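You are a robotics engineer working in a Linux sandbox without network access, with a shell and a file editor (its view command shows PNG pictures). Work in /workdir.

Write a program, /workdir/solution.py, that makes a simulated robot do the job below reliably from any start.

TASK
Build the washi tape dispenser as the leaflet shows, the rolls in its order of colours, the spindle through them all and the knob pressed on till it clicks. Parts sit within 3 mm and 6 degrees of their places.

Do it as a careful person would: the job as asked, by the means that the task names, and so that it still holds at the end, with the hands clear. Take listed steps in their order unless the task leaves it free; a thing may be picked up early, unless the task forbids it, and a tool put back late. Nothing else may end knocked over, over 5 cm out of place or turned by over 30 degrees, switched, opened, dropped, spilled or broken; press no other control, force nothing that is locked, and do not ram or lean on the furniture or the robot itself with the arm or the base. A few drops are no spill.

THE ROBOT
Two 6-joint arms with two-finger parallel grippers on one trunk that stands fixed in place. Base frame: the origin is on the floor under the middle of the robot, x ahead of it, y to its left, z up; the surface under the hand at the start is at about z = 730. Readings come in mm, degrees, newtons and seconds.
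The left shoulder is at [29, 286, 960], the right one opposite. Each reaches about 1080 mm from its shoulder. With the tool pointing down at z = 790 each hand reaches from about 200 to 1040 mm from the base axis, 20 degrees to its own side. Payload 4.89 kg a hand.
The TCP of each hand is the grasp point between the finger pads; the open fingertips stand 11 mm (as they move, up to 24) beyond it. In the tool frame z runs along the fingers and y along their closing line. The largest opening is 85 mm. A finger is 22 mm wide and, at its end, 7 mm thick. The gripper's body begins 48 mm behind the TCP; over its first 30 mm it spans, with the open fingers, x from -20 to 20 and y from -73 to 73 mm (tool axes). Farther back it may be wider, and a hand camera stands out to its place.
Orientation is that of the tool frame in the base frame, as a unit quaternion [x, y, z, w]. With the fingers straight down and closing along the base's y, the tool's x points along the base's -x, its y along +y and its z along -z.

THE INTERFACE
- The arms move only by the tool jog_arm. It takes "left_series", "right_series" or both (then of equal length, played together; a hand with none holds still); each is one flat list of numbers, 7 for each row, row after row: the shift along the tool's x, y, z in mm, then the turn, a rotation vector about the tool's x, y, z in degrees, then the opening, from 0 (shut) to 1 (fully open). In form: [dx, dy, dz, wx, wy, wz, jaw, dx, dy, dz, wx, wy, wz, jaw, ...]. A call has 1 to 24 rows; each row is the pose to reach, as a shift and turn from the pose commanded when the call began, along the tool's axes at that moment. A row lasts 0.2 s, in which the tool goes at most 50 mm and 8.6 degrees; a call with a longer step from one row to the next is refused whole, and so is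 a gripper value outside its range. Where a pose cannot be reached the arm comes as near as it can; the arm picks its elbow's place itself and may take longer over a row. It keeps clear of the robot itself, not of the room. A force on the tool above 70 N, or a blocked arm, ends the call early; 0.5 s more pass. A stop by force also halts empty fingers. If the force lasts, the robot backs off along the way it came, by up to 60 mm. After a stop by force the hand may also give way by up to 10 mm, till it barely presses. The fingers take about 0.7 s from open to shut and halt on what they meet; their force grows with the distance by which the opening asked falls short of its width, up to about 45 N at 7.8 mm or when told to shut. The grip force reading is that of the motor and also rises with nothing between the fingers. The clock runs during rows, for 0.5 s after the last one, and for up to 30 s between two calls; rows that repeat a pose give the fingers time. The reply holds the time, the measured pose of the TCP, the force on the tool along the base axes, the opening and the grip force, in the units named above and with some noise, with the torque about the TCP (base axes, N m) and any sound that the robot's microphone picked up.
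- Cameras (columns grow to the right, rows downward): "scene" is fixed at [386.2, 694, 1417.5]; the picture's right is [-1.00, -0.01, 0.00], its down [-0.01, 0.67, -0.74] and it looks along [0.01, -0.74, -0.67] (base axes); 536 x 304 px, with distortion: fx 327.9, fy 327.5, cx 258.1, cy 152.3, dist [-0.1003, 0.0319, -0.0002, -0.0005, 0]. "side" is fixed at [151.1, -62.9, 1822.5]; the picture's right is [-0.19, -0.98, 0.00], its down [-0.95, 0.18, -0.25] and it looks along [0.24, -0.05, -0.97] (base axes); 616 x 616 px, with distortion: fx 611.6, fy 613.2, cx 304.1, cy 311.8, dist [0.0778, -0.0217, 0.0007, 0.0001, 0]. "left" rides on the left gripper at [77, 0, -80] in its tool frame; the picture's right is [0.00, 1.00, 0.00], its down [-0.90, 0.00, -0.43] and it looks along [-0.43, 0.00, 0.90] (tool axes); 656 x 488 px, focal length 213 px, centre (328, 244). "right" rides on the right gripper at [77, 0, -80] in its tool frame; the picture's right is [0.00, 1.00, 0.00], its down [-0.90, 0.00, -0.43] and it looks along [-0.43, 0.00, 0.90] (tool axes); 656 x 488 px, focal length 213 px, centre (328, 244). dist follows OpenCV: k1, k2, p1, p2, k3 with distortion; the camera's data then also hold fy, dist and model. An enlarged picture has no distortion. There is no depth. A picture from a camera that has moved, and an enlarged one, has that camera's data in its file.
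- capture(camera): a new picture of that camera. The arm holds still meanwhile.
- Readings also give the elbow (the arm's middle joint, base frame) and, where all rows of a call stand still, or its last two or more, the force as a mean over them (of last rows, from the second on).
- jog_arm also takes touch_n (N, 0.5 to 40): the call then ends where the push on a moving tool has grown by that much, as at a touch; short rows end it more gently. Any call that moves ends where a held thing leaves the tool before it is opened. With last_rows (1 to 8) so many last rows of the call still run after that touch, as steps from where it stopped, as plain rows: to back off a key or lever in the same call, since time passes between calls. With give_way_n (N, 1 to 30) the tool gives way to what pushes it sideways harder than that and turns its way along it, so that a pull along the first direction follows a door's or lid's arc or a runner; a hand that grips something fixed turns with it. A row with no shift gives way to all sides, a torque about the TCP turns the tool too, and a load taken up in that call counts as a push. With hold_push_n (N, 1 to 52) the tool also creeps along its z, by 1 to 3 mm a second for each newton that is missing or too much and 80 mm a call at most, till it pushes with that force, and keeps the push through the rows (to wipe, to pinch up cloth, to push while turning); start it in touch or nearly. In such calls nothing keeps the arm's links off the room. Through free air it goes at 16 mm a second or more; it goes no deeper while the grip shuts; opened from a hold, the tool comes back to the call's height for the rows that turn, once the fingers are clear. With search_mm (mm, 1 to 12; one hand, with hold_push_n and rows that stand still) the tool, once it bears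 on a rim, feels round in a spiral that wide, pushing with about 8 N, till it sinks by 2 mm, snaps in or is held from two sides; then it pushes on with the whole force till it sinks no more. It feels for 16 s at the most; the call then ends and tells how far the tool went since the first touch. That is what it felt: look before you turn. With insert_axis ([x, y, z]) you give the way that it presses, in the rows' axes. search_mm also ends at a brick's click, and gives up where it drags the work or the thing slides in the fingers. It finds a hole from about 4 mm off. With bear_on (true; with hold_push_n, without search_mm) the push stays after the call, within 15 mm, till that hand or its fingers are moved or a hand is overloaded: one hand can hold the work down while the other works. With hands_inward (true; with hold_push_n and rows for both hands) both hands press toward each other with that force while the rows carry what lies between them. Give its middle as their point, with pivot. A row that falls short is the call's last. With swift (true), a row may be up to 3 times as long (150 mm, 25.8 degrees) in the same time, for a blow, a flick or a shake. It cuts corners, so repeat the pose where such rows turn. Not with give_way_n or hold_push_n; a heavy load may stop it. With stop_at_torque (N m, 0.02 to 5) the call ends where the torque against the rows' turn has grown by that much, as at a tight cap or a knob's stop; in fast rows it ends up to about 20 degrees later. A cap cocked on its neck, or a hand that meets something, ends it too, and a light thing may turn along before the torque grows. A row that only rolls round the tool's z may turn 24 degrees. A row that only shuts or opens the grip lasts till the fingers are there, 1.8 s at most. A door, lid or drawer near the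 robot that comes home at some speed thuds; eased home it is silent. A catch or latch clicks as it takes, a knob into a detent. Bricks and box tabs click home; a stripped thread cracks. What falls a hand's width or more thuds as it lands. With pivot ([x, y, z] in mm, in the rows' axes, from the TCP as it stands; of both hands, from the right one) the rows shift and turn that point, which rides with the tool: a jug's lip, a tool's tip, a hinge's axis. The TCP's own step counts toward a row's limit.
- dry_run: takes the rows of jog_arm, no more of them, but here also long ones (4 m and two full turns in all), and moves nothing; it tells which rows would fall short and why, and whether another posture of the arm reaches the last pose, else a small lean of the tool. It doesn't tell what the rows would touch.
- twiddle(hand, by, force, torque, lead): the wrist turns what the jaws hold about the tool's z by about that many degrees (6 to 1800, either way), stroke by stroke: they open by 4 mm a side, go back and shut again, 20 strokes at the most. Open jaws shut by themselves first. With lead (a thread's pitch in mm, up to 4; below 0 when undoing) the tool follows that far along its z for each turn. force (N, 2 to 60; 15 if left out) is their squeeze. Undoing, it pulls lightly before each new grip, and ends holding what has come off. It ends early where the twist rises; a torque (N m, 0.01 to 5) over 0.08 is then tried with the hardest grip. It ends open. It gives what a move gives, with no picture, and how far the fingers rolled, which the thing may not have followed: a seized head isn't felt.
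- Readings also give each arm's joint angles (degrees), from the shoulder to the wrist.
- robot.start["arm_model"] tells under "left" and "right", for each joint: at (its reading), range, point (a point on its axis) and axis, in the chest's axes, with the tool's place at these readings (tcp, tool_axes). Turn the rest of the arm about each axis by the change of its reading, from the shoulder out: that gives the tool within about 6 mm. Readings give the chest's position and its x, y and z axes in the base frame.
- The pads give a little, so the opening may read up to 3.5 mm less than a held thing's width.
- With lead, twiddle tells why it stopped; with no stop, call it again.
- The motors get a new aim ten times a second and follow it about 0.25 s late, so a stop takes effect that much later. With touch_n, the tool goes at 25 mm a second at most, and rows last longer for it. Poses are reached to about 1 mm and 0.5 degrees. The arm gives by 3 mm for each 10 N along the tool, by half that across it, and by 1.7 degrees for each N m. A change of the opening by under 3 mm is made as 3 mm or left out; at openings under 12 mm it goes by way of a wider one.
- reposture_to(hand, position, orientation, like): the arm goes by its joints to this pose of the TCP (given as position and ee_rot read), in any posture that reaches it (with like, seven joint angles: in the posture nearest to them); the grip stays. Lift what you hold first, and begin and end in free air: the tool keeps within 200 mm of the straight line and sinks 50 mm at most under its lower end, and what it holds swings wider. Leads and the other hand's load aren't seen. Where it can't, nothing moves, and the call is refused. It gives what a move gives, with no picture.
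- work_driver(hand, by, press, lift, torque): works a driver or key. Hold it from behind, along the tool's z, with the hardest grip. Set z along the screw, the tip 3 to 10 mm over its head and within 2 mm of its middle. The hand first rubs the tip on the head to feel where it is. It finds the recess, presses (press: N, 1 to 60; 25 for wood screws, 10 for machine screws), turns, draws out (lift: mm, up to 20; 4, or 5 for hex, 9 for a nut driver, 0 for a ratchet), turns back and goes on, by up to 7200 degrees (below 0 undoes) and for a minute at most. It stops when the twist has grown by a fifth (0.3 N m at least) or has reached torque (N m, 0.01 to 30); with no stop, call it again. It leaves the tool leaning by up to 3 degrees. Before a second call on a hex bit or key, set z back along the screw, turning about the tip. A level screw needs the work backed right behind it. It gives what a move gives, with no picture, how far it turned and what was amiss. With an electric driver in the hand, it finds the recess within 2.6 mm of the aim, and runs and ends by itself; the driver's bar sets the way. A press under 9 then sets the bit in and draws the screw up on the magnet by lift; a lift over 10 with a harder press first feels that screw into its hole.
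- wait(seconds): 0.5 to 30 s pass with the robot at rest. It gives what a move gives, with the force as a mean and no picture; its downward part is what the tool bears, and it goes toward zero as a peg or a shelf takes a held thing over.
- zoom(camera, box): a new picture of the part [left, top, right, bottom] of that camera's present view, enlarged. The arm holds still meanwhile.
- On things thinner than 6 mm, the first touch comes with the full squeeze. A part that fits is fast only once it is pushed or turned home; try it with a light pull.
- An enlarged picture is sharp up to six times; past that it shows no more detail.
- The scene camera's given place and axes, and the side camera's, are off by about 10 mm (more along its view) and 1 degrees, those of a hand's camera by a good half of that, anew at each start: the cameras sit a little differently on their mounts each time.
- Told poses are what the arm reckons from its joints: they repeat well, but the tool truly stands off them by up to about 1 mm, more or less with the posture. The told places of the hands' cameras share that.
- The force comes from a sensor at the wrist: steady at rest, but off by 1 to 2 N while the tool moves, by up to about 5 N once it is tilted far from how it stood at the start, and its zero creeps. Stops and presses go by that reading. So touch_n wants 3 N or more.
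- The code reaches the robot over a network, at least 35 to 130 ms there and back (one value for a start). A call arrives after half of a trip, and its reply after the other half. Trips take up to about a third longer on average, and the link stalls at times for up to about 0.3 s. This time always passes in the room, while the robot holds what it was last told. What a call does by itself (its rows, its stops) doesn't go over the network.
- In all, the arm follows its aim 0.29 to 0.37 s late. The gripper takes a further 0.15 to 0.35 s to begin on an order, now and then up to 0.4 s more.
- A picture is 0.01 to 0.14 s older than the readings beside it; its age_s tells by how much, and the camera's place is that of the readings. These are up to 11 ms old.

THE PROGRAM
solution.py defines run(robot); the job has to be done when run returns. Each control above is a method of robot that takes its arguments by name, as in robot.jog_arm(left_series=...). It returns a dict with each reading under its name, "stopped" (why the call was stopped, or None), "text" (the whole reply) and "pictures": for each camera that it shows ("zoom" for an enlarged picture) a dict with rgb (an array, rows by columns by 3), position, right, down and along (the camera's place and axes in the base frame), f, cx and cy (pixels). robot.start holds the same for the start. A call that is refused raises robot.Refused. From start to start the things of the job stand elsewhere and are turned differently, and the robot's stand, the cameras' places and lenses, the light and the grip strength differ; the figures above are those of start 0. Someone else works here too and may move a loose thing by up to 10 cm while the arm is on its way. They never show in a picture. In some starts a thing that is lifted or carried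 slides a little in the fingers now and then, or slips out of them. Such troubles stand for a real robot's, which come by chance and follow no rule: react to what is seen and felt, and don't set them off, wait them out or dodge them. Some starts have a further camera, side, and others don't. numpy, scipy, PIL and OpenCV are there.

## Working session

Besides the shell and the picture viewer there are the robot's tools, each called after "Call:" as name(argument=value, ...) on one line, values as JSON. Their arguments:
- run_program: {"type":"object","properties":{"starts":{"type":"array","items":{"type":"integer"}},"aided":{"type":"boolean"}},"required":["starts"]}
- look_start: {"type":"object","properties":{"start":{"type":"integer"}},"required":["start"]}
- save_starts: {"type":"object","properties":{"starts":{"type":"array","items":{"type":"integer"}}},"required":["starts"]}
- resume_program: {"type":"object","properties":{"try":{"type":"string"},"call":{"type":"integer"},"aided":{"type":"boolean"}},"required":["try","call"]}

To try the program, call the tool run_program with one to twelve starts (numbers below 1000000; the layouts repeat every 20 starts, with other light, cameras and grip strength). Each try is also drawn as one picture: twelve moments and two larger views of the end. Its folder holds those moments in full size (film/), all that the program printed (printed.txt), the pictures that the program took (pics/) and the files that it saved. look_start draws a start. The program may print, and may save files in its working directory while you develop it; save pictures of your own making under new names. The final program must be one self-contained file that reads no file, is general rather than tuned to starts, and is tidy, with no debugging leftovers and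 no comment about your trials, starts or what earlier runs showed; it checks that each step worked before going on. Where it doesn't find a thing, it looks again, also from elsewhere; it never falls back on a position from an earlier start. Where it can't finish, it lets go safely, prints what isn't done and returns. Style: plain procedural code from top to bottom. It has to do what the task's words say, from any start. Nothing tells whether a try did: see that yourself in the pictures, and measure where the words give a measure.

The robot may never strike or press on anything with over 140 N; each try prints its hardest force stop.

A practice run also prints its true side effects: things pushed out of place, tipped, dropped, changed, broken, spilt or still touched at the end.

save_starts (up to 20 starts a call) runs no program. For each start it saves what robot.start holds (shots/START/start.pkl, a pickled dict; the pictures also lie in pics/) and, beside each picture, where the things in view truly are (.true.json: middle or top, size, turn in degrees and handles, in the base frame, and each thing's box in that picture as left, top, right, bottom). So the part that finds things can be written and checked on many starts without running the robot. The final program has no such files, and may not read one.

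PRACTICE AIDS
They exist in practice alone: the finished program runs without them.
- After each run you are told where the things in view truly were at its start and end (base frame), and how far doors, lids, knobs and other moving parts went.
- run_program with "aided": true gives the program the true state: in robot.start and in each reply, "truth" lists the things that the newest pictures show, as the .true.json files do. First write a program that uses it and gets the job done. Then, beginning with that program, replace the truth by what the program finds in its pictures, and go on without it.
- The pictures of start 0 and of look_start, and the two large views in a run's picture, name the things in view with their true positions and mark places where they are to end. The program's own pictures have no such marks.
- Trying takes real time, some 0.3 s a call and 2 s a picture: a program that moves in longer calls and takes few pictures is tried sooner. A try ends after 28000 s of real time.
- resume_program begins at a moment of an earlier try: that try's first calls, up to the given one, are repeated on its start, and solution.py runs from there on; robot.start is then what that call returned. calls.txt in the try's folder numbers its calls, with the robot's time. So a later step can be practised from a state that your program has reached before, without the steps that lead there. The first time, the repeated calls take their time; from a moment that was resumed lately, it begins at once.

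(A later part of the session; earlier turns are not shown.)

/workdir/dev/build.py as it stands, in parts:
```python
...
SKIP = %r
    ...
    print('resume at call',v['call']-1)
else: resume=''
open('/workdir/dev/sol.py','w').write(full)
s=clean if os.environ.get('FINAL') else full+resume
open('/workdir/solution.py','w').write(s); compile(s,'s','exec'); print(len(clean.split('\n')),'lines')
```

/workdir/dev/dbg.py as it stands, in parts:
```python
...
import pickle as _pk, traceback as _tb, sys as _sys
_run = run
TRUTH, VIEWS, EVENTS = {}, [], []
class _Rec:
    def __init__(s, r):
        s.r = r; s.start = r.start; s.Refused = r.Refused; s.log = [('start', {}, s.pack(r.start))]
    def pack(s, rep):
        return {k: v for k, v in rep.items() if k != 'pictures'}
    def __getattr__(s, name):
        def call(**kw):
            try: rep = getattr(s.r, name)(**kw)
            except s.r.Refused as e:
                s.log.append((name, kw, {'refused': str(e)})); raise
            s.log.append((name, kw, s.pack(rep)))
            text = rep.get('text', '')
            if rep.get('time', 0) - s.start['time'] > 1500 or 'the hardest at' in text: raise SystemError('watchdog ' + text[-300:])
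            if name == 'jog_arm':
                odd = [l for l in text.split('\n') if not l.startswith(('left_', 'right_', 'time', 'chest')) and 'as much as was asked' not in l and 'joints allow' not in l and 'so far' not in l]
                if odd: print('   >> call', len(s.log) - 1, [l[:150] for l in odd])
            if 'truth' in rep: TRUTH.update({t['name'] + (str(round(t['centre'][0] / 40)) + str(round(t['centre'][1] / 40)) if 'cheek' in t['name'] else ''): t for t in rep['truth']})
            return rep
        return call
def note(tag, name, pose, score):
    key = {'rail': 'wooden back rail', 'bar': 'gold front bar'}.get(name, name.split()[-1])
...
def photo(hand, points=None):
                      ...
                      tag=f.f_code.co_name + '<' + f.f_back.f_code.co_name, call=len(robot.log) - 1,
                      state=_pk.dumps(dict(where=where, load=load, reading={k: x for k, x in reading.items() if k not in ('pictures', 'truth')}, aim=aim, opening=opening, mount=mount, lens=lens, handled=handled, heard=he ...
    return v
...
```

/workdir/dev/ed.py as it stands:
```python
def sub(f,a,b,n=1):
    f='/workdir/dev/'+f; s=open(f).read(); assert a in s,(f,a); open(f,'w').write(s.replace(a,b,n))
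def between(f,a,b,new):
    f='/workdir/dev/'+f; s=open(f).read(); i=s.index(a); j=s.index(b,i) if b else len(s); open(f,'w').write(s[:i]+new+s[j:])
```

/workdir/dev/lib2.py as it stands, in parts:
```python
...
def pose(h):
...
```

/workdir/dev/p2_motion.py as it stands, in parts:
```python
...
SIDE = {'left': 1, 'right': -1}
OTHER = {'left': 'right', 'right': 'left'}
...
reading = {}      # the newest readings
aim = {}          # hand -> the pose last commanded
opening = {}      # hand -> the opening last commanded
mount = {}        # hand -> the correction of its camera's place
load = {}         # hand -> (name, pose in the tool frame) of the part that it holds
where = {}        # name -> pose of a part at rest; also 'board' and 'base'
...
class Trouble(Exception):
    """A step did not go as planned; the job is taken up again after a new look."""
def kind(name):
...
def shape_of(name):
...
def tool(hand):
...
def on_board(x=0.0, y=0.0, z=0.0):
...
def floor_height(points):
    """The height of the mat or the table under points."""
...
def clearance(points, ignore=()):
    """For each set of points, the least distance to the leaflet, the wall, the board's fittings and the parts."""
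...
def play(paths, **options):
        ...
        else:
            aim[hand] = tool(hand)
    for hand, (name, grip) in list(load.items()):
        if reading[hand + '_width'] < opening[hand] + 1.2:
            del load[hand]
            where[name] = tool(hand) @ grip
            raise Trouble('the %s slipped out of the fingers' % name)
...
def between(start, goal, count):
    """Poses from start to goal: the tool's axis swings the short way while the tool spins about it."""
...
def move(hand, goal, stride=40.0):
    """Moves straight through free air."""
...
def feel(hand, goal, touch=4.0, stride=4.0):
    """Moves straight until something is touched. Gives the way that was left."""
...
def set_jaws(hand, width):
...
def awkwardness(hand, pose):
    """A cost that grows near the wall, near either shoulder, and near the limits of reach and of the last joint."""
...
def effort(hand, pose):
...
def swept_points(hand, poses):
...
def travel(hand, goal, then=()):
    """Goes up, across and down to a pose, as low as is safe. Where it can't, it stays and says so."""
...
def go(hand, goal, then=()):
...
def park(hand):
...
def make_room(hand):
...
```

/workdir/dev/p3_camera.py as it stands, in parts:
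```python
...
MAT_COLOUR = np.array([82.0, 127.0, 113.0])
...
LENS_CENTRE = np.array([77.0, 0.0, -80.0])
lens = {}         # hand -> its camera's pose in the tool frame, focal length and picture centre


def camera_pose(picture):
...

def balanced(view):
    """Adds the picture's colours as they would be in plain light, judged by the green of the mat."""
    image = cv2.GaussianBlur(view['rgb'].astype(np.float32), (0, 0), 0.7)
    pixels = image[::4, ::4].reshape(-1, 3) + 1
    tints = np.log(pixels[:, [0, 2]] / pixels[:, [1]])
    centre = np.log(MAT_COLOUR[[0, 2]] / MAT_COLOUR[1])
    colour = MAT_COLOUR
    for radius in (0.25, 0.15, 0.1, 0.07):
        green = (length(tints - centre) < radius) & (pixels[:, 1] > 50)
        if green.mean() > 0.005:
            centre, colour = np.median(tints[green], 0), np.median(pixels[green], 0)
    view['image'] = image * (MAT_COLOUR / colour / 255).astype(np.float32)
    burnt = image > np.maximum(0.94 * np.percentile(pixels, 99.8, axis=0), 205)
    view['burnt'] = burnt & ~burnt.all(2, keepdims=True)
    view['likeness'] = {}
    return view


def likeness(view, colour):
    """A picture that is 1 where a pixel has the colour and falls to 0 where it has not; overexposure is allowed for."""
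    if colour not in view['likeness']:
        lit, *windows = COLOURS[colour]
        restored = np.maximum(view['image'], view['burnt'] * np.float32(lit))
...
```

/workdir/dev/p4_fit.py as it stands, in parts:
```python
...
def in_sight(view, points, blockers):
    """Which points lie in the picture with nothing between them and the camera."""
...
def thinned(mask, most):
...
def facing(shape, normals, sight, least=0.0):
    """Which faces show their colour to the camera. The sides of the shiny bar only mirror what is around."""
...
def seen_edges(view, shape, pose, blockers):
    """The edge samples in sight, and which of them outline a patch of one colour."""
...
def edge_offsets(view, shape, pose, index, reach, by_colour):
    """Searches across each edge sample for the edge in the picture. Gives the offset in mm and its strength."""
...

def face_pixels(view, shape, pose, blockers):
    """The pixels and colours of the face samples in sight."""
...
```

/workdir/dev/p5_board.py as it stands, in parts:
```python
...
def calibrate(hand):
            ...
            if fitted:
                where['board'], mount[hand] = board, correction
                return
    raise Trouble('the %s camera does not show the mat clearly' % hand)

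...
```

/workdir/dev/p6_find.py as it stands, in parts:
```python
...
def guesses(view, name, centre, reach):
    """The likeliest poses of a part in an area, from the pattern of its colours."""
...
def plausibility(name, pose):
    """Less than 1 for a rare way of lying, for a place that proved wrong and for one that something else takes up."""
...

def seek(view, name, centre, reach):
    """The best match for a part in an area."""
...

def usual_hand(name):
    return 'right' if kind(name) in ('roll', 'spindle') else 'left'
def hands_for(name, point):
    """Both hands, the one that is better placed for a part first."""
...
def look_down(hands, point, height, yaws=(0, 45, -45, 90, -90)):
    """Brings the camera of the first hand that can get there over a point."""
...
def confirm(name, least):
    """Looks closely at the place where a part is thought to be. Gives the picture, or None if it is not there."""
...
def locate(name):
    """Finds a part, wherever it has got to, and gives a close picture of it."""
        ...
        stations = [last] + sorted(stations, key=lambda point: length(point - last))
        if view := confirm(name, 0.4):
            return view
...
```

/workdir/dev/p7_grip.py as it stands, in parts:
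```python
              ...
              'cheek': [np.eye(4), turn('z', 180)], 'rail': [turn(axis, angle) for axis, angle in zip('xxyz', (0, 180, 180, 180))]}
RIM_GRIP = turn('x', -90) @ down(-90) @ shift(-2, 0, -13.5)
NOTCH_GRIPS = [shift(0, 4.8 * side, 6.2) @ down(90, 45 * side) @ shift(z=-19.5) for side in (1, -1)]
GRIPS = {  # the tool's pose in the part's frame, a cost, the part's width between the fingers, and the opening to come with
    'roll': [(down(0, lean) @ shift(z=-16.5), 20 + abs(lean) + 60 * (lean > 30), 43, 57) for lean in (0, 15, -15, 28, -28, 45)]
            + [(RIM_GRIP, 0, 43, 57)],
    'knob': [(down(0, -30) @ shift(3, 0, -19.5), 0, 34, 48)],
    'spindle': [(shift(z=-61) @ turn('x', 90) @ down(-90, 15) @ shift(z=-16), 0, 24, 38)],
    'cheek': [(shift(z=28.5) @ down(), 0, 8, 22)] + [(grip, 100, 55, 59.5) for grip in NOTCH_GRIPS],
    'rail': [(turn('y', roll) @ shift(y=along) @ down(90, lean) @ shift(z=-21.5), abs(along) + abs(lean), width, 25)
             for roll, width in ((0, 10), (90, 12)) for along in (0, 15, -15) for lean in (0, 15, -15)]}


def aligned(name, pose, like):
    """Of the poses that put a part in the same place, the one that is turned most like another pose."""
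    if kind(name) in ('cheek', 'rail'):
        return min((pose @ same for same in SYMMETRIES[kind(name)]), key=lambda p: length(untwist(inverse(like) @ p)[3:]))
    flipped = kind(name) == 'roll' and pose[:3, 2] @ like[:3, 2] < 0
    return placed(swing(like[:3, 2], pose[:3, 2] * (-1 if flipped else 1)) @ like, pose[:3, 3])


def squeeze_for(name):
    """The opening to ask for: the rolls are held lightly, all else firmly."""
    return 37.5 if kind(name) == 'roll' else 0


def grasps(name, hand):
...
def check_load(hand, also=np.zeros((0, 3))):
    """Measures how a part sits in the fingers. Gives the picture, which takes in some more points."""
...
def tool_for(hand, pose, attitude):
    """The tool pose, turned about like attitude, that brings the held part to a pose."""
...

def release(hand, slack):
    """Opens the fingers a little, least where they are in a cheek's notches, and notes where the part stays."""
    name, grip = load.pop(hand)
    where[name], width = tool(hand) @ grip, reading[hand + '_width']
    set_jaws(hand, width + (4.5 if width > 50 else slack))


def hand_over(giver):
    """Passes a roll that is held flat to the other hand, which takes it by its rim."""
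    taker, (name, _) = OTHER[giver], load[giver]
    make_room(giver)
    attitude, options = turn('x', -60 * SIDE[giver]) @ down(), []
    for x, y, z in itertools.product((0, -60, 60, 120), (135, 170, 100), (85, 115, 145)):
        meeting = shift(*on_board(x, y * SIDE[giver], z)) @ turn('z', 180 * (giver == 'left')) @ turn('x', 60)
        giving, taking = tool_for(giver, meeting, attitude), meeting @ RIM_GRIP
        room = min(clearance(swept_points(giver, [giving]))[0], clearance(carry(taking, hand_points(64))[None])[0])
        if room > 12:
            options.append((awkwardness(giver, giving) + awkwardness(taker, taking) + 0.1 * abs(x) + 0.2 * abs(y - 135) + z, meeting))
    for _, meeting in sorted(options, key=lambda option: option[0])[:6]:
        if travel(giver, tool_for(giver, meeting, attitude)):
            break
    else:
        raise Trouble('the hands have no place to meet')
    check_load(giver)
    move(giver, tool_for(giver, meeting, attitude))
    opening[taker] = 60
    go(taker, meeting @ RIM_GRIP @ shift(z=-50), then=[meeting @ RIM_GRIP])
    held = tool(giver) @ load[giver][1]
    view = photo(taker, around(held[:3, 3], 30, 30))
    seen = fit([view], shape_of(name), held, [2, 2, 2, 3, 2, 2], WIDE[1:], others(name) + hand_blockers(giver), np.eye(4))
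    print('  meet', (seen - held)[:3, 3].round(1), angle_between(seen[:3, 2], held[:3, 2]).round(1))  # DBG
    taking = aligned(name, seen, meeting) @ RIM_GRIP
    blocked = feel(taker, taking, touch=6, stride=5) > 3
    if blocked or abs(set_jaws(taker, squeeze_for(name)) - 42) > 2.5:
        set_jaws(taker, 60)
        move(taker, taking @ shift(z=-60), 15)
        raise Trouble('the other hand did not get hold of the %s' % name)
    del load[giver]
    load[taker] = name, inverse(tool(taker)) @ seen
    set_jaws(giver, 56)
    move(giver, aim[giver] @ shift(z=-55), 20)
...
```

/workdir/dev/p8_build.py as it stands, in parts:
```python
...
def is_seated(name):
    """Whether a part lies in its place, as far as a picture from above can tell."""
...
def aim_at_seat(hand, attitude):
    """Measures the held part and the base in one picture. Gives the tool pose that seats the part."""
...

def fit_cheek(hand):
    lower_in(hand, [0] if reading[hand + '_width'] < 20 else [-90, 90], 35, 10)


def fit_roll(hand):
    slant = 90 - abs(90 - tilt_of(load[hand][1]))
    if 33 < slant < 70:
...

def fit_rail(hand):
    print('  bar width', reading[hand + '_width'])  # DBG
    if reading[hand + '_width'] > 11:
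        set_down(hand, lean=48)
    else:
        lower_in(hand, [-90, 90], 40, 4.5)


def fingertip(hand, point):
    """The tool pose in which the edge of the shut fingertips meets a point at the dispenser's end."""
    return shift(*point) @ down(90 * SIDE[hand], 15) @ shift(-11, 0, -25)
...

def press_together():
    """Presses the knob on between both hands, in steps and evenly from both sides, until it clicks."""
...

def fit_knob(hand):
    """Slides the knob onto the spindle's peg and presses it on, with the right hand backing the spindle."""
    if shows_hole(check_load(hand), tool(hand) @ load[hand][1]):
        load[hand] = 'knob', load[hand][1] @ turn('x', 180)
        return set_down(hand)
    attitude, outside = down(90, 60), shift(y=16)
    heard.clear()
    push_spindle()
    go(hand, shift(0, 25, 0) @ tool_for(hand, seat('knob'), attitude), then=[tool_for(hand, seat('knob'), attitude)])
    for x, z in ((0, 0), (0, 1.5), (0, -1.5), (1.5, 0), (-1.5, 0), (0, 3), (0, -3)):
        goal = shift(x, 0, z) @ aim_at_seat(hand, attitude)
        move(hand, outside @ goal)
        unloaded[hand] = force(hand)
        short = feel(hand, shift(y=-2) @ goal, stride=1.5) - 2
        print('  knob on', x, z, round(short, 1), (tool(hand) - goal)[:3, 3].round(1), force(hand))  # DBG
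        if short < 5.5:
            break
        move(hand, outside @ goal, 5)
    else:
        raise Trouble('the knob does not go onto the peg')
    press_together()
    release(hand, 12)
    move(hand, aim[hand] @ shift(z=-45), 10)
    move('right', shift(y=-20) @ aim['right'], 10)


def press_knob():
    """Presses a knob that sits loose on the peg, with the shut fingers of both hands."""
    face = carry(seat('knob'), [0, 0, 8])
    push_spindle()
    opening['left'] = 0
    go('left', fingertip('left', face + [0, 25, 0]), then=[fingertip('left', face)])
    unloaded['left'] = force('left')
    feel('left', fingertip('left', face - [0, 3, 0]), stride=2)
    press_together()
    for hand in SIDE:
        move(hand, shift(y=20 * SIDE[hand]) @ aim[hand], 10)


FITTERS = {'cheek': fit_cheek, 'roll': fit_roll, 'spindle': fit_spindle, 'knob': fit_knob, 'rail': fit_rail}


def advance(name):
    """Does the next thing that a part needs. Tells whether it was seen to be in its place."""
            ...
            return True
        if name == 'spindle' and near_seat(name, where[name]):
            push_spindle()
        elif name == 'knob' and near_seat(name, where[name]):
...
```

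View /tmp/a.png

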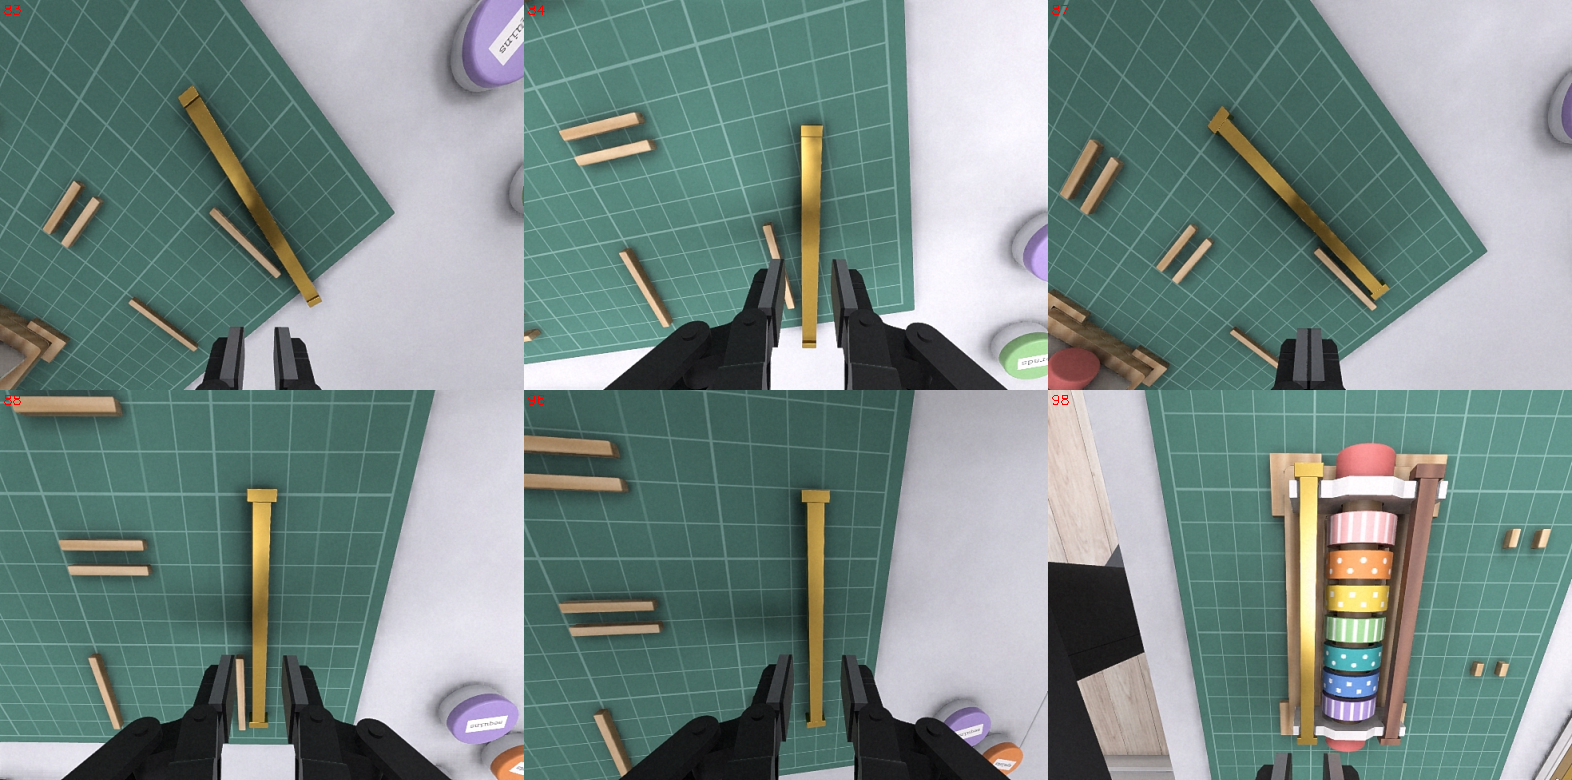

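```bash
cd /workdir/dev; cp -r /workdir/dev /tmp/dev_backup5; cat > /tmp/e1.py <<'E'
from ed import *
# colour balance
between('p3_camera.py','def balanced(view):','def likeness(','''def balanced(view):
    """Adds the picture's colours as they would be in plain light, judged by the green of the mat.

    Once a camera's tint is known, only the brightness is judged anew.
    """
    image = cv2.GaussianBlur(view['rgb'].astype(np.float32), (0, 0), 0.7)
    pixels = image[::4, ::4].reshape(-1, 3) + 1
    tints = np.log(pixels[:, [0, 2]] / pixels[:, [1]])
    known = view['hand'] in shade
    colour = shade.get(view['hand'], MAT_COLOUR)
    for radius in [0.07] if known else [0.25, 0.15, 0.1, 0.07]:
        green = (length(tints - np.log(colour[[0, 2]] / colour[1])) < radius) & (pixels[:, 1] > 50)
        if green.mean() > 0.005:
            colour = colour * np.median(pixels[green, 1]) / colour[1] if known else np.median(pixels[green], 0)
    view['shade'], view['image'] = colour, image * (MAT_COLOUR / colour / 255).astype(np.float32)
    burnt = image > np.maximum(0.94 * np.percentile(pixels, 99.8, axis=0), 205)
    view['burnt'] = burnt & ~burnt.all(2, keepdims=True)
    view['likeness'] = {}
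    return view


''')
sub('p3_camera.py',"lens = {}         # hand -> its camera's pose in the tool frame, focal length and picture centre\n",
"lens = {}         # hand -> its camera's pose in the tool frame, focal length and picture centre\nshade = {}        # hand -> the colour of the mat in its camera\n")
sub('p5_board.py',"                where['board'], mount[hand] = board, correction\n",
"                where['board'], mount[hand] = board, correction\n                shade[hand] = np.median([view['shade'] for view in views], 0)\n")
sub('dbg.py','lens=lens,','lens=lens, shade=shade,')

# a stop may make the other hand give way too
sub('p2_motion.py',"""            aim[hand] = tool(hand)
    for hand, (name, grip)""","""            aim[hand] = tool(hand)
    for hand in SIDE.keys() - paths.keys():
        if not arrived:
            aim[hand] = placed(aim[hand], tool(hand)[:3, 3])
    for hand, (name, grip)""")

# grips
between('p7_grip.py','RIM_GRIP = ','def aligned(','''RIM_GRIP = turn('x', -90) @ down(-90) @ shift(-2, 0, -13.5)
TOP_GRIP = shift(z=28.5) @ down()


def bar_grip(along, lean=0):
    return shift(y=along) @ down(90, lean) @ shift(z=-21.5)


GRIPS = {  # the tool's pose in the part's frame, a cost, the part's width between the fingers, and the opening to come with
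    'roll': [(down(0, lean) @ shift(z=-16.5), 20 + abs(lean) + 60 * (lean > 30), 43, 57) for lean in (0, 15, -15, 28, -28, 45)]
            + [(RIM_GRIP, 0, 43, 57)],
    'knob': [(down(0, -30) @ shift(3, 0, -19.5), 0, 34, 48)],
    'spindle': [(shift(z=-61) @ turn('x', 90) @ down(-90, 15) @ shift(z=-16), 0, 24, 38)],
    'cheek': [(TOP_GRIP, 0, 8, 22)] + [(shift(z=z) @ turn('x', 90) @ down(yaw) @ shift(z=-17), cost, width, wide)
                                       for z, cost, width, wide in ((-36, 30, 56, 68), (19, 60, 55, 59.5)) for yaw in (90, -90)],
    'rail': [(bar_grip(along, lean), abs(along) + abs(lean), 10, 25) for along in (0, 15, -15, 30, -30) for lean in (0, 15, -15)]
            + [(turn('y', 90) @ bar_grip(along), 5 + abs(abs(along) - 22), 12, 25) for along in (22, -22, 5, -5, 40, -40)]}
PASSES = {  # a part's turn when the right hand offers it, the ways to take it, its width, and the opening to come with
    'roll': (turn('x', 60), [RIM_GRIP], 42, 60),
    'cheek': (turn('x', -30), [TOP_GRIP, turn('z', 180) @ TOP_GRIP], 8, 24),
    'rail': (turn('x', -30) @ turn('z', 90), [turn('z', yaw) @ bar_grip(along) for yaw in (0, 180)
                                              for along in (10, -10, 28, -28, 45, -45)], 10, 26)}


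''')
between('p7_grip.py','def release(hand, slack):',None,'''def release(hand, slack):
    """Opens the fingers a little, least where they may be in a cheek's notches, and notes where the part stays."""
    name, grip = load.pop(hand)
    where[name], width = tool(hand) @ grip, reading[hand + '_width']
    set_jaws(hand, width + (4.5 if width > 50 else slack))


def hand_solids(pose, width):
    """The shapes and poses of a hand's palm and fingers."""
    return [(PALM, pose)] + [(dict(prisms=FINGER, radius=85), pose @ finger) for finger in finger_poses(width)]


def meetings(giver):
    """Where and how the held part can change hands, best first: the part's pose and the taker's grip."""
    taker, (name, _) = OTHER[giver], load[giver]
    offer, grips, _, wide = PASSES[kind(name)]
    attitude, options = turn('x', -60 * SIDE[giver]) @ down(), []
    offer = turn('z', 180 * (giver == 'left')) @ offer
    solids = hand_solids(tool_for(giver, offer, attitude), reading[giver + '_width'])
    grips = [grip for grip in grips if kind(name) == 'roll' or min(
        gap(shape['prisms'], carry(inverse(pose) @ offer @ grip, hand_points(wide))).min() for shape, pose in solids) > 5]
    for x, y, z in itertools.product((0, -60, 60, 120), (135, 170, 100), (85, 115, 145)):
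        meeting = shift(*on_board(x, y * SIDE[giver], z)) @ offer
        giving = tool_for(giver, meeting, attitude)
        points = swept_points(giver, [giving])
        if clearance(points)[0] > 12 and points[..., 2].min() > MAT_Z + 25:
            cost = awkwardness(giver, giving) + 0.1 * abs(x) + 0.2 * abs(y - 135) + z
            options += [(cost + effort(taker, meeting @ grip) + abs(grip[1, 3]), meeting, grip) for grip in grips]
    for _, meeting, grip in sorted(options, key=lambda option: option[0]):
        if clearance(carry(meeting @ grip, hand_points(wide + 4))[None])[0] > 12:
            yield meeting, grip


def hand_over(giver):
    """Passes a part that is held the wrong way to the other hand, which takes it at right angles to the first."""
    taker, (name, _) = OTHER[giver], load[giver]
    attitude, (*_, width, wide) = turn('x', -60 * SIDE[giver]) @ down(), PASSES[kind(name)]
    make_room(giver)
    for meeting, grip in itertools.islice(meetings(giver), 8):
        if travel(giver, tool_for(giver, meeting, attitude)):
            break
    else:
        raise Trouble('the hands have no place to meet')
    check_load(giver)
    move(giver, tool_for(giver, meeting, attitude))
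    opening[taker] = wide
    go(taker, meeting @ grip @ shift(z=-50), then=[meeting @ grip])
    held, shape = tool(giver) @ load[giver][1], shape_of(name)
    view = photo(taker, carry(held, 1.7 * shape['edges'][::5, 0]))
    blockers = others(name) + hand_solids(tool(giver), reading[giver + '_width'])[1:]
    seen = fit([view], shape, held, [2, 2, 2, 3, 2, 2], WIDE[1:], blockers, np.eye(4))
    print('  meet', (seen - held)[:3, 3].round(1), untwist(inverse(seen) @ held)[3:].round(1))  # DBG
    taking = aligned(name, seen, meeting) @ grip
    blocked = feel(taker, taking, touch=6, stride=5) > 3
    if blocked or abs(set_jaws(taker, squeeze_for(name)) - width) > 2.5:
        set_jaws(taker, wide)
        move(taker, taking @ shift(z=-60), 15)
        raise Trouble('the other hand did not get hold of the %s' % name)
    release(giver, 14)
    del where[name]
    load[taker] = name, inverse(tool(taker)) @ seen
    move(giver, aim[giver] @ shift(z=-55), 20)
    park(giver)
    return taker


def set_down(hand):
    """Puts the held part down on a free spot of the mat, where it can be taken again."""
    name, grip = load[hand]
    make_room(hand)
    rests = RESTS[kind(name)] + [(turn('y', 90), 8, None)] * (kind(name) == 'rail')
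    options = [(tool_for(hand, rest, down(yaw)), height) for rest, height, _ in rests for yaw in range(0, 360, 90)]
    attitude, height = min(options, key=lambda option: tilt_of(option[0]) + option[1])
    outline, options = carry(grip, shape_of(name)['edges'][::15, 0]), []
    for x, y, yaw in itertools.product(range(-100, 141, 40), range(-340, 341, 40), range(0, 360, 45)):
        spot = on_board(x, y, height)
        put, opposite = (shift(*spot) @ turn('z', yaw + half) @ placed(attitude, np.zeros(3)) @ shift(*-grip[:3, 3])
                         for half in (0, 180))
        again = opposite if name == 'knob' and height > 10 else shift(*spot + 20 * UP) @ down()
        cost = effort(hand, put) + 2 * awkwardness(usual_hand(name), again) + 0.2 * length(spot - aim[hand][:3, 3])
        if (floor_height(carry(put, outline)) == MAT_Z).all():
            options.append((cost + 0.5 * max(0, x - 40), put, again))
    options.sort(key=lambda option: option[0])
    free = (put for margin in (20, 6) for _, put, again in options
            if clearance(carry(put, outline)[None])[0] > margin and clearance(swept_points(hand, [put]))[0] > margin
            and clearance(carry(again, hand_points(57))[None])[0] > margin - 10)
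    for put in itertools.islice(free, 30):
        if travel(hand, raised(put, 35), then=[put]):
            feel(hand, raised(put, -6), stride=3)
            release(hand, 10)
            move(hand, aim[hand] @ shift(z=-45), 10)
            return
    raise Trouble('there is no free spot for the %s' % name)


''')
between('p8_build.py','def fit_cheek(hand):','def fit_roll(','''def fit_cheek(hand):
    hand = hand_over(hand) if reading[hand + '_width'] > 20 else hand
    lower_in(hand, [0], 35, 10)


''')
between('p8_build.py','def fit_rail(hand):','def fingertip(','''def fit_rail(hand):
    print('  bar width', reading[hand + '_width'])  # DBG
    if reading[hand + '_width'] > 11:
        name, grip = load[hand]
        load[hand] = name, grip @ turn('y', 90 * (abs(grip[1, 0]) > 0.7))
        hand = hand_over(hand)
    lower_in(hand, [-90, 90], 40, 4.5)


''')
E
python3 /tmp/e1.py; python3 build.py
```

```text
1461 linesTraceback (most recent call last):
  File "/tmp/e1.py", line 1, in <module>
    from ed import *
ModuleNotFoundError: No module named 'ed'
```

```bash
cd /workdir/dev; PYTHONPATH=. python3 /tmp/e1.py && cat > /tmp/e2.py <<'E'
from ed import *
between('p8_build.py','def fit_rail(hand):','def press_together(','''def fit_rail(hand):
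    """A bar fits the notches only with its narrow side across them. The opening tells which side is held."""
    (name, grip), on_side = load[hand], reading[hand + '_width'] > 11
    print('  bar width', reading[hand + '_width'])  # DBG
    if on_side == (abs(grip[1, 0]) > 0.7):
        load[hand] = name, grip @ turn('y', 90)
    lower_in(hand_over(hand) if on_side else hand, [-90, 90], 40, 4.5)


def fingertip(hand, point):
    """The tool pose in which the edge of the shut fingertips meets a point at the dispenser's end."""
    return shift(*point) @ down(90 * SIDE[hand], 15) @ shift(-11, 0, -25)


def reach_in(hand, point, distance):
    """Brings a hand's shut fingers to some distance outside a point at the dispenser's end."""
    opening[hand] = 0
    go(hand, fingertip(hand, point + [0, distance * SIDE[hand], 0]), then=[fingertip(hand, point)])
    unloaded[hand] = force(hand)


def back_off(hand):
    move(hand, shift(y=20 * SIDE[hand]) @ aim[hand], 10)


def head_at_home():
    return carry(seat('spindle'), [0, 0, -93])


def push_spindle():
    """Pushes the spindle toward home, and leaves the right hand's shut fingers against its head. Tells how short it is."""
    short = feel('right', fingertip('right', head_at_home()), touch=8, stride=3)
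    print('  pushed', round(short, 1), force('right'), force('left'), reading['right_position'], reading['left_position'])  # DBG
    where['spindle'] = seat('spindle') @ shift(z=-short)
    return short


def push_with_end_raised():
    """Raises the spindle's far end to the left cheek's hole by the last roll, and pushes again."""
    grasp = aligned(ROLLS[0], seat(ROLLS[0]), down(-90) @ inverse(RIM_GRIP)) @ RIM_GRIP
    opening['left'] = 52
    go('left', raised(grasp, 45), then=[grasp])
    if feel('left', grasp, touch=5) < 3:
        set_jaws('left', squeeze_for(ROLLS[0]))
        move('left', raised(grasp, 3.2))
        push_spindle()
        move('left', grasp)
        set_jaws('left', 52)
    move('left', raised(grasp, 45), 10)


def send_home():
    """Pushes the spindle's end through the left cheek, while the left hand keeps that from tipping."""
    brow = carry(seat('left cheek'), [0, 4, 19])
    reach_in('right', head_at_home(), 18 + max(0, (seat('spindle') - where['spindle'])[1, 3]))
    reach_in('left', brow, 25)
    feel('left', fingertip('left', brow), touch=6, stride=3)
    if push_spindle() > 2.5:
        back_off('right')
        back_off('left')
        push_with_end_raised()
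    else:
        back_off('left')
    back_off('right')


def fit_spindle(hand):
    """Feeds the spindle through the right cheek and the rolls as far as the fingers allow, then sends it home."""
    make_room(hand)
    attitude, outside = down(-90, 15), shift(y=-186)
    go(hand, raised(outside @ tool_for(hand, seat('spindle'), attitude), 15))
    for x, z in ((0, 2), (0, 3.5), (1.5, 2), (-1.5, 2), (0, 0)):
        goal = shift(x, 0, z) @ aim_at_seat(hand, attitude)
        move(hand, outside @ goal)
        fed = shift(y=on_board(y=-102)[1] - carry(goal, [0, 0, 14])[1]) @ goal
        short = feel(hand, fed, touch=6, stride=4)
        print('  fed', round(short, 1), force(hand))  # DBG
        if short < 3:
            break
        move(hand, outside @ goal, 10)
    else:
        raise Trouble('the spindle does not go in')
    release(hand, 14)
    move(hand, aim[hand] @ shift(z=-50), 15)
    send_home()


''')
between('p8_build.py','def fit_knob(hand):','FITTERS = ','''def fit_knob(hand):
    """Slides the knob onto the spindle's peg and presses it on, with the right hand backing the spindle."""
    if shows_hole(check_load(hand), tool(hand) @ load[hand][1]):
        load[hand] = 'knob', load[hand][1] @ turn('x', 180)
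        return set_down(hand)
    attitude, outside = down(90, 60), shift(y=16)
    heard.clear()
    reach_in('right', head_at_home(), 18)
    go(hand, shift(0, 25, 0) @ tool_for(hand, seat('knob'), attitude), then=[tool_for(hand, seat('knob'), attitude)])
    for x, z in ((0, 0), (0, 1.5), (0, -1.5), (1.5, 0), (-1.5, 0), (0, 3), (0, -3)):
        if push_spindle() > 3:
            break
        goal = shift(x, 0, z) @ aim_at_seat(hand, attitude)
        move(hand, outside @ goal)
        unloaded[hand] = force(hand)
        feel(hand, shift(y=-2) @ goal, stride=1.5)
        short = (tool(hand) - goal + fingertip('right', head_at_home()) - tool('right'))[1, 3]
        print('  knob on', x, z, round(short, 1), (tool(hand) - goal)[:3, 3].round(1), force(hand))  # DBG
        if short < 5:
            press_together()
            release(hand, 12)
            move(hand, aim[hand] @ shift(z=-45), 10)
            return back_off('right')
        move(hand, outside @ goal, 5)
    back_off('right')
    raise Trouble('the knob does not go onto the peg')


def press_knob():
    """Presses a knob that sits loose on the peg, with the shut fingers of both hands."""
    face = carry(seat('knob'), [0, 0, 8])
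    reach_in('right', head_at_home(), 25)
    push_spindle()
    reach_in('left', face, 25)
    feel('left', fingertip('left', face - [0, 3, 0]), stride=2)
    press_together()
    for hand in SIDE:
        back_off(hand)


''')
sub('p8_build.py',"""near_seat(name, where[name]):
            push_spindle()""","""near_seat(name, where[name]):
            send_home()""")
E
PYTHONPATH=. python3 /tmp/e2.py; python3 build.py; cat > /tmp/t7.py <<'E'
import sys; sys.path.insert(0,'/workdir/dev')
from rp import *
import time
np.set_printoptions(precision=1,suppress=True,linewidth=200)
# how well do built parts score in a view of the whole assembly (confirm bar)?
for r in (1,5,13,18,6):
    V=views(r); v=restore(V[-1]); out=[]; t=time.time()
    for n in ORDER:
        sol.where[n]=aligned(n,seat(n),sol.where[n])
    for n in ORDER:
        keep=sol.where[n]
        p,s=refine([v],n,keep,False); sol.where[n]=p
        out.append('%s %.2f%s'%(n[:7],s,'' if is_seated(n) else '!'))
        sol.where[n]=keep
    print(r,out,round(time.time()-t,1))
E
python3 /tmp/t7.py | grep -v "seated?"
```

```text
1542 lines
1 ['left ch 0.48!', 'right c 0.62', 'pink 0.60', 'orange 0.78', 'yellow 0.69', 'green 0.60', 'teal 0.54', 'blue 0.45', 'purple 0.29', 'spindle 0.48', 'knob 0.90', 'rail 0.71', 'bar 0.94'] 2.4
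5 ['left ch 0.57!', 'right c 0.64', 'pink 0.63', 'orange 0.87', 'yellow 0.83', 'green 0.56', 'teal 0.49', 'blue 0.35', 'purple 0.32', 'spindle 0.41', 'knob 0.89', 'rail 0.75', 'bar 0.84'] 2.5
13 ['left ch 0.26', 'right c 0.91', 'pink 0.38', 'orange 0.38', 'yellow 0.44', 'green 0.48', 'teal 0.68', 'blue 0.84', 'purple 0.61', 'spindle 0.53', 'knob 0.69', 'rail 0.74', 'bar 0.92'] 2.4
18 ['left ch 0.55!', 'right c 0.61', 'pink 0.33', 'orange 0.79', 'yellow 0.57', 'green 0.56', 'teal 0.54', 'blue 0.48', 'purple 0.25', 'spindle 0.40', 'knob 0.82', 'rail 0.72', 'bar 0.76'] 2.5
6 ['left ch 0.27', 'right c 0.58', 'pink 0.30', 'orange 0.41', 'yellow 0.52', 'green 0.53', 'teal 0.77', 'blue 0.81', 'purple 0.38', 'spindle 0.52', 'knob 0.71', 'rail 0.74', 'bar 0.74'] 2.5
```

```bash
cd /workdir/dev; cat > /tmp/e3.py <<'E'
from ed import *
between('p4_fit.py','def face_pixels(',None,'''def painted(view, shape, pose, blockers):
    """The share of a shape's faces in sight that show the right colour."""
    point, normal = carry(pose, shape['faces'][:, 0]), shape['faces'][:, 1] @ pose[:3, :3].T
    index = thinned(facing(shape, normal, view['pose'][:3, 3] - point, 0.2), 400)
    index = index[in_sight(view, (point + 0.5 * normal)[index], list(blockers) + [(shape, pose)])]
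    pixels, colours = project(view, point[index]), shape['face_colours'][index]
    total = sum(sample(likeness(view, colour), pixels[colours == colour]).sum() for colour in set(colours))
    return total / len(index) if len(index) >= 10 else 0.0


def agreement(view, shape, pose, blockers=()):
    """How well a pose matches a picture, from 0 to 1: the share of right colours times that of edges found."""
    index, outline = seen_edges(view, shape, pose, list(blockers))
    if outline.sum() < 10:
        return 0.0
    found, strength, _, scale = edge_offsets(view, shape, pose, index[outline], 1.2, False)
    edged = np.mean((2 * strength).clip(0, 1) * np.exp(-(found / np.maximum(0.8, 1.2 / scale)) ** 2))
    return painted(view, shape, pose, blockers) * edged


''')
E
PYTHONPATH=. python3 /tmp/e3.py; python3 build.py; cat > /tmp/t7.py <<'E'
import sys; sys.path.insert(0,'/workdir/dev')
from rp import *
import time
np.set_printoptions(precision=1,suppress=True,linewidth=200)
for r in (1,5,13,18,6):
    V=views(r); v=restore(V[-1]); out=[]; t=time.time()
    for n in ORDER:
        sol.where[n]=aligned(n,seat(n),sol.where[n])
    for n in ORDER:
        p=sol.where[n]
        out.append('%s %.2f/%.2f'%(n[:7],painted(v,shape_of(n),p,others(n)),agreement(v,shape_of(n),p,others(n))))
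    print(r,' '.join(out),round(time.time()-t,1))
E
python3 /tmp/t7.py | grep -v "seated?"; cat /workdir/runs/018_start*/trace.txt | grep -B1 "seated?" | grep confirm | awk '{n=$2; s=$3; if (n=="left"||n=="right"){n="cheek";s=$4}; if(!(n in m)||s<m[n])m[n]=s} END{for(k in m)print k,m[k]}' | tr '\n' ' '
```

```text
1541 lines
1 left ch 0.37/0.26 right c 0.83/0.61 pink 0.70/0.23 orange 0.89/0.46 yellow 0.78/0.33 green 0.62/0.42 teal 0.71/0.45 blue 0.75/0.29 purple 0.64/0.22 spindle 0.46/0.23 knob 0.92/0.65 rail 0.82/0.69 bar 1.00/0.62 0.6
5 left ch 0.60/0.42 right c 0.73/0.60 pink 0.76/0.32 orange 0.87/0.32 yellow 0.85/0.26 green 0.67/0.47 teal 0.78/0.45 blue 0.78/0.33 purple 0.63/0.31 spindle 0.58/0.34 knob 0.93/0.59 rail 0.86/0.51 bar 0.90/0.62 0.6
13 left ch 0.36/0.21 right c 0.96/0.37 pink 0.59/0.26 orange 0.65/0.31 yellow 0.60/0.17 green 0.66/0.25 teal 0.77/0.37 blue 0.86/0.68 purple 0.67/0.52 spindle 0.72/0.45 knob 0.83/0.49 rail 0.80/0.56 bar 0.96/0.85 0.6
18 left ch 0.42/0.28 right c 0.79/0.48 pink 0.45/0.11 orange 0.85/0.59 yellow 0.66/0.24 green 0.64/0.42 teal 0.70/0.51 blue 0.77/0.27 purple 0.62/0.18 spindle 0.41/0.15 knob 0.92/0.49 rail 0.81/0.63 bar 0.82/0.65 0.6
6 left ch 0.37/0.23 right c 0.70/0.27 pink 0.58/0.31 orange 0.67/0.19 yellow 0.78/0.31 green 0.61/0.30 teal 0.78/0.30 blue 0.91/0.37 purple 0.59/0.32 spindle 0.62/0.22 knob 0.87/0.64 rail 0.79/0.56 bar 0.80/0.69 0.6
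orange 0.66 spindle 0.63 purple 0.49 rail 0.80 yellow 0.52 cheek 0.73 pink 0.50 knob 0.74 bar 0.74 blue 0.67 teal 0.68 green 0.52 
```

```bash
cd /workdir/dev; cat > /tmp/e4.py <<'E'
from ed import *
between('p6_find.py','def seek(view','def usual_hand(','''def lifted(view, pose, height):
    """The pose that looks the same in a picture but lies higher."""
    sight = view['pose'][:3, 3] - pose[:3, 3]
    return shift(*sight * height / sight[2]) @ pose


def seek(view, name, centre, reach):
    """The best match for a part in an area. One that has been picked up may have fallen onto the dispenser."""
    found = [(None, 0.0)]
    for guess in guesses(view, name, centre, reach):
        beside = np.abs(carry(inverse(where['base']), guess[:3, 3])[:2]) - [50, 98]
        for height in (0, 18, 36, 54) if name in handled and beside.max() < 25 else [0]:
            pose, score = refine([view], name, lifted(view, guess, height), thorough=False)
            found.append((pose, score * plausibility(name, pose)))
        if max(score for _, score in found) > 0.6:
            break
    return max(found, key=lambda item: item[1])


''')
sub('p6_find.py',"if view := confirm(name, 0.4):","if view := confirm(name, 0.3 if near_seat(name, where[name]) else 0.4):")
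between('p8_build.py','def advance(name):',None,'''def put_right(names):
    """Looks over parts that were built in, and goes back to those that have been disturbed since."""
    middle = on_board(z=AXIS_HEIGHT)
    view = photo(look_down(hands_for(names[-1], middle), middle, 200), around(middle, 100, 20))
    shares = {name: painted(view, shape_of(name), seat(name), others(name)) for name in names}
    print('  review', {name: round(float(share), 2) for name, share in shares.items()})  # DBG
    return all(build_in(name) for name in names if shares[name] < (0.65 if kind(name) == 'rail' else 0.35))


def advance(name):
    """Does the next thing that a part needs. Tells whether it was seen to be in its place."""
    if not load:
        threaded = name in where and near_seat(name, where[name])
        if name == 'spindle' and not threaded and not put_right(ORDER[:ORDER.index(name)]):
            raise Trouble('the cheeks and rolls are not ready for the spindle')
        view = locate(name)
        if is_seated(name) and (name != 'knob' or heard):
            return True
        if name == 'spindle' and near_seat(name, where[name]):
            send_home()
        elif name == 'knob' and near_seat(name, where[name]):
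            press_knob()
        else:
            take(name, view)
    for hand in list(load):
        if load[hand][0] != name or name in ('spindle', 'knob') and hand != usual_hand(name):
            set_down(hand)
        else:
            FITTERS[kind(name)](hand)
    return False


def attempt(step, *arguments):
    """Runs a step and gives its result; where it runs into trouble, says so and gives None."""
    try:
        return step(*arguments)
    except (Trouble, robot.Refused) as trouble:
        print('%.0f s: %s' % (reading['time'], trouble))


def build_in(name):
    """Works at a part until it is seen in its place. One that stays in the hand through troubles is taken anew."""
    if name in globals().get('SKIP', ()) and name in done: return SKIP.remove(name) or True  # DBG
    done.discard(name)
    troubles = 0
    for _ in range(12):
        if reading['time'] > TIME_LIMIT:
            break
        outcome = attempt(advance, name)
        if outcome:
            done.add(name)
            return True
        troubles = troubles + 1 if outcome is None and load else 0
        if troubles > 1:
            attempt(set_down, next(iter(load)))
    return False


def run(interface):
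    global robot
    robot = interface
    reading.update(robot.start)
    if any(attempt(get_bearings) for _ in range(2)):
        attempt(survey)
        if all(build_in(name) for name in ORDER):
            attempt(put_right, ORDER[ORDER.index('spindle'):])
        for hand in list(load):
            attempt(set_down, hand)
        for hand in SIDE:
            attempt(park, hand)
    left_to_do = [name for name in ORDER if name not in done]
    print('Not done: ' + ', '.join(left_to_do) if left_to_do else 'The dispenser is built.')
    print('end', reading['time'])  # DBG
''')
sub('dbg.py',"""        def call(**kw):
            try: rep = getattr(s.r, name)(**kw)
""","""        def call(**kw):
            keys = [k for k in kw if k.endswith('_series')]
            hand = keys[0][:-7] if name == 'jog_arm' and len(kw) == 1 else None
            if hand in load and len(kw[keys[0]]) >= 21 and not s.busy:
                part = load[hand][0]
                if s.drops.count(part) < 1 and s.rng.random() < FAULTS.get(kind(part), 0):
                    s.busy = True; s.drops.append(part); rows = kw[keys[0]]; jaw = rows[-1]
                    s.jog_arm(**{keys[0]: rows[:7 * s.rng.integers(1, len(rows) // 7 + 1)]})
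                    s.jog_arm(**{keys[0]: [0.0] * 6 + [min(1, (reading[hand + '_width'] + 12) / 85)]})
                    rep = s.jog_arm(**{keys[0]: ([0.0] * 6 + [jaw]) * 4}); s.busy = False
                    print('DROP', part, rep[hand + '_position'], 'c%d' % (len(s.log) - 1))
                    return dict(rep, stopped='dropped')
            try: rep = getattr(s.r, name)(**kw)
""")
sub('dbg.py',"s.log = [('start', {}, s.pack(r.start))]","s.log = [('start', {}, s.pack(r.start))]\n        s.busy, s.drops, s.rng = False, [], np.random.default_rng(int(abs(sum(r.start['left_position'])) * 10) + SEED)")
sub('dbg.py',"_run = run\n","_run = run\nFAULTS, SEED = {}, 0\n")
sub('dbg.py',"> 1500 or","> 1900 or")
sub('build.py',"else: resume=''\n","else: resume=''\nresume+='\\n'+os.environ.get('EXTRA','')+'\\n'\n")
E
PYTHONPATH=. python3 /tmp/e4.py; python3 build.py; cat > /tmp/t8.py <<'E'
import sys; sys.path.insert(0,'/workdir/dev')
from rp import *
import time
np.set_printoptions(precision=1,suppress=True,linewidth=200)
def test(r,i,name,hand):
    V=views(r); v=restore(V[i]); sol.where.update(state_after(V,i)['where']) if i<len(V)-1 else None
    G=grasps(name,hand); print(name,hand,[(round(c),w,round(tilt_of(g))) for c,g,w,_ in G][:6])
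    for c,g,w,wide in G[:4]:
        p=sol.where.pop(name); sol.load.clear(); sol.load[hand]=name,inverse(g)@p; sol.reading[hand+'_width']=w; sol.opening[hand]=0
        t=time.time(); M=list(itertools.islice(meetings(hand),2))
        for m,gr in M[:1]:
            att=turn('x',-60*SIDE[hand])@down(); gi=tool_for(hand,m,att); ta=m@gr
            print('   giver',gi[:3,3],round(tilt_of(gi)),'cam',gi[:3,0],round(awkwardness(hand,gi)),'| taker',ta[:3,3],round(tilt_of(ta)),ta[:3,0],round(awkwardness(OTHER[hand],ta)),gr[1,3],round(time.time()-t,1))
        if not M: print('   none')
        sol.where[name]=p; sol.load.clear()
for h in SIDE:
    test('/workdir/runs/014_start0',26,'right cheek',h)
    test(16,77,'rail',h)
    test(4,55,'teal',h)
# set_down offline
V=views(16); restore(V[-1]); c,g,w,wide=grasps('rail','left')[0]; p=sol.where.pop('rail'); sol.load['left']='rail',inverse(g)@p; sol.opening['left']=0; sol.reading['left_width']=12
sol.make_room=lambda h:None
sol.travel=lambda h,p,then=(): print('travel',p[:3,3],round(tilt_of(p)))
t=time.time()
try: set_down('left')
except Trouble as e: print(e,time.time()-t)
E
python3 /tmp/t8.py | head -70
```

```text
1562 lines
right cheek left [(65, 55, 1), (93, 55, 1)]
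   giver [365.8  20.5 848. ] 60 cam [ 0.   0.5 -0.9] 0 | taker [365.8   1.  847.7] 30 [-1.  0. -0.] 0 0.0 0.1
   giver [365.8  20.5 848. ] 60 cam [ 0.  -0.5  0.9] 0 | taker [365.8   1.  847.7] 30 [-1.  0. -0.] 0 0.0 0.1
rail left [(26, 12, 5), (30, 12, 5), (40, 12, 5), (44, 12, 5), (74, 12, 5), (88, 12, 5)]
   giver [454.  -17.1 833.8] 60 cam [-1.  0. -0.] 0 | taker [404.  -46.5 841.6] 30 [-1.  0.  0.] 0 -10.000000000000002 0.1
   giver [436.  -13.4 835.9] 60 cam [-1.  0. -0.] 0 | taker [386.  -46.5 841.6] 30 [-1.  0.  0.] 0 -28.000000000000004 0.1
   giver [374.  -17.1 833.8] 60 cam [-1.  0. -0.] 0 | taker [424.  -46.5 841.6] 30 [-1.  0.  0.] 0 9.999999999999998 0.1
   giver [392.  -13.4 835.9] 60 cam [-1.  0. -0.] 0 | taker [442.  -46.5 841.6] 30 [-1.  0.  0.] 0 27.999999999999996 0.1
teal left [(21, 43, 0), (21, 43, 0), (22, 43, 0), (22, 43, 0), (23, 43, 0), (23, 43, 0)]
   giver [464.4 129.9 831.2] 60 cam [-1. -0. -0.] 0 | taker [464.4 110.6 835.7] 30 [ 0.  -0.9 -0.5] 0 13.5 0.1
   giver [464.4 129.9 831.2] 60 cam [-1. -0. -0.] 0 | taker [464.4 110.6 835.7] 30 [ 0.  -0.9 -0.5] 0 13.5 0.1
   giver [464.4 129.9 831.3] 60 cam [-1. -0. -0.] 0 | taker [464.4 110.6 835.7] 30 [ 0.  -0.9 -0.5] 0 13.5 0.1
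   giver [464.4 129.9 831.2] 60 cam [-1. -0. -0.] 0 | taker [464.4 110.6 835.7] 30 [ 0.  -0.9 -0.5] 0 13.5 0.1
right cheek right [(66, 55, 1), (99, 55, 1)]
   giver [ 426.  -259.9  848. ] 60 cam [-0.  -0.5 -0.9] 18 | taker [ 426.  -240.4  847.7] 30 [-1. -0. -0.] 0 0.0 0.1
   giver [ 426.  -259.9  848. ] 60 cam [-0.   0.5  0.9] 0 | taker [ 426.  -240.4  847.7] 30 [-1. -0. -0.] 0 0.0 0.1
rail right [(27, 12, 5), (31, 12, 5), (51, 12, 5), (54, 12, 5), (75, 12, 5), (97, 12, 5)]
   giver [ 453.9 -324.4  833.8] 60 cam [-1.  0. -0.] 0 | taker [ 403.9 -295.   841.6] 30 [-1.  0. -0.] 0 10.000000000000002 0.1
   giver [ 435.9 -328.2  835.9] 60 cam [-1.  0. -0.] 0 | taker [ 385.9 -295.   841.6] 30 [-1.  0. -0.] 0 28.000000000000004 0.1
   giver [ 373.9 -324.4  833.7] 60 cam [-1.  0. -0.] 0 | taker [ 423.9 -295.   841.6] 30 [-1.  0. -0.] 0 -9.999999999999998 0.1
   giver [ 391.9 -328.2  835.9] 60 cam [-1.  0. -0.] 0 | taker [ 441.9 -295.   841.6] 30 [-1.  0. -0.] 0 -27.999999999999996 0.1
teal right [(20, 43, 0), (21, 43, 0), (21, 43, 0), (22, 43, 0), (23, 43, 0), (24, 43, 0)]
   giver [ 464.9 -168.7  831.2] 60 cam [-1.  0. -0.] 0 | taker [ 464.9 -149.4  835.7] 30 [-0.   0.9 -0.5] 0 13.5 0.1
   giver [ 464.9 -168.7  831.2] 60 cam [-1.  0. -0.] 0 | taker [ 464.9 -149.4  835.7] 30 [-0.   0.9 -0.5] 0 13.5 0.1
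   giver [ 464.9 -168.7  831.2] 60 cam [-1.  0. -0.] 0 | taker [ 464.9 -149.4  835.7] 30 [-0.   0.9 -0.5] 0 13.5 0.1
   giver [ 464.9 -168.7  831.2] 60 cam [-1.  0.  0.] 0 | taker [ 464.9 -149.4  835.7] 30 [-0.   0.9 -0.5] 0 13.5 0.1
travel [422.4 141.  802.5] 0
travel [382.4 141.  802.5] 0
travel [ 542.2 -282.5  802.5] 0
travel [ 485.6 -339.1  802.5] 0
travel [ 513.9 -350.8  802.5] 0
travel [ 445.6 -379.1  802.5] 0
travel [ 473.9 -350.8  802.5] 0
travel [ 542.2 -322.5  802.5] 0
travel [ 513.9 -310.8  802.5] 0
travel [ 485.6 -379.1  802.5] 0
travel [ 502.2 -362.5  802.5] 0
travel [ 473.9 -350.8  802.5] 0
travel [ 462.2 -362.5  802.5] 0
travel [ 513.9 -390.8  802.5] 0
travel [ 433.9 -390.8  802.5] 0
travel [ 473.9 -390.8  802.5] 0
travel [ 513.9 -390.8  802.5] 0
travel [ 445.6 -419.1  802.5] 0
travel [ 433.9 -350.8  802.5] 0
travel [ 445.6 -362.5  802.5] 0
travel [ 473.9 -430.8  802.5] 0
travel [ 502.2 -419.1  802.5] 0
travel [ 462.2 -419.1  802.5] 0
travel [ 513.9 -350.8  802.5] 0
travel [ 542.2 -362.5  802.5] 0
travel [ 314.  -150.7  802.5] 0
travel [ 393.9 -390.8  802.5] 0
travel [ 405.6 -419.1  802.5] 0
travel [ 433.9 -430.8  802.5] 0
travel [ 422.2 -362.5  802.5] 0
there is no free spot for the rail 1.0039644241333008
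```

```bash
cd /workdir
EXTRA="FAULTS={'cheek':.3,'roll':.05,'spindle':.3,'knob':.2,'rail':.2}; SEED=1" python3 dev/build.py; tail -3 solution.py
```

```text
1562 lines
    _pk.dump(rec.log, open('log.pkl', 'wb'))

FAULTS={'cheek':.3,'roll':.05,'spindle':.3,'knob':.2,'rail':.2}; SEED=1
```

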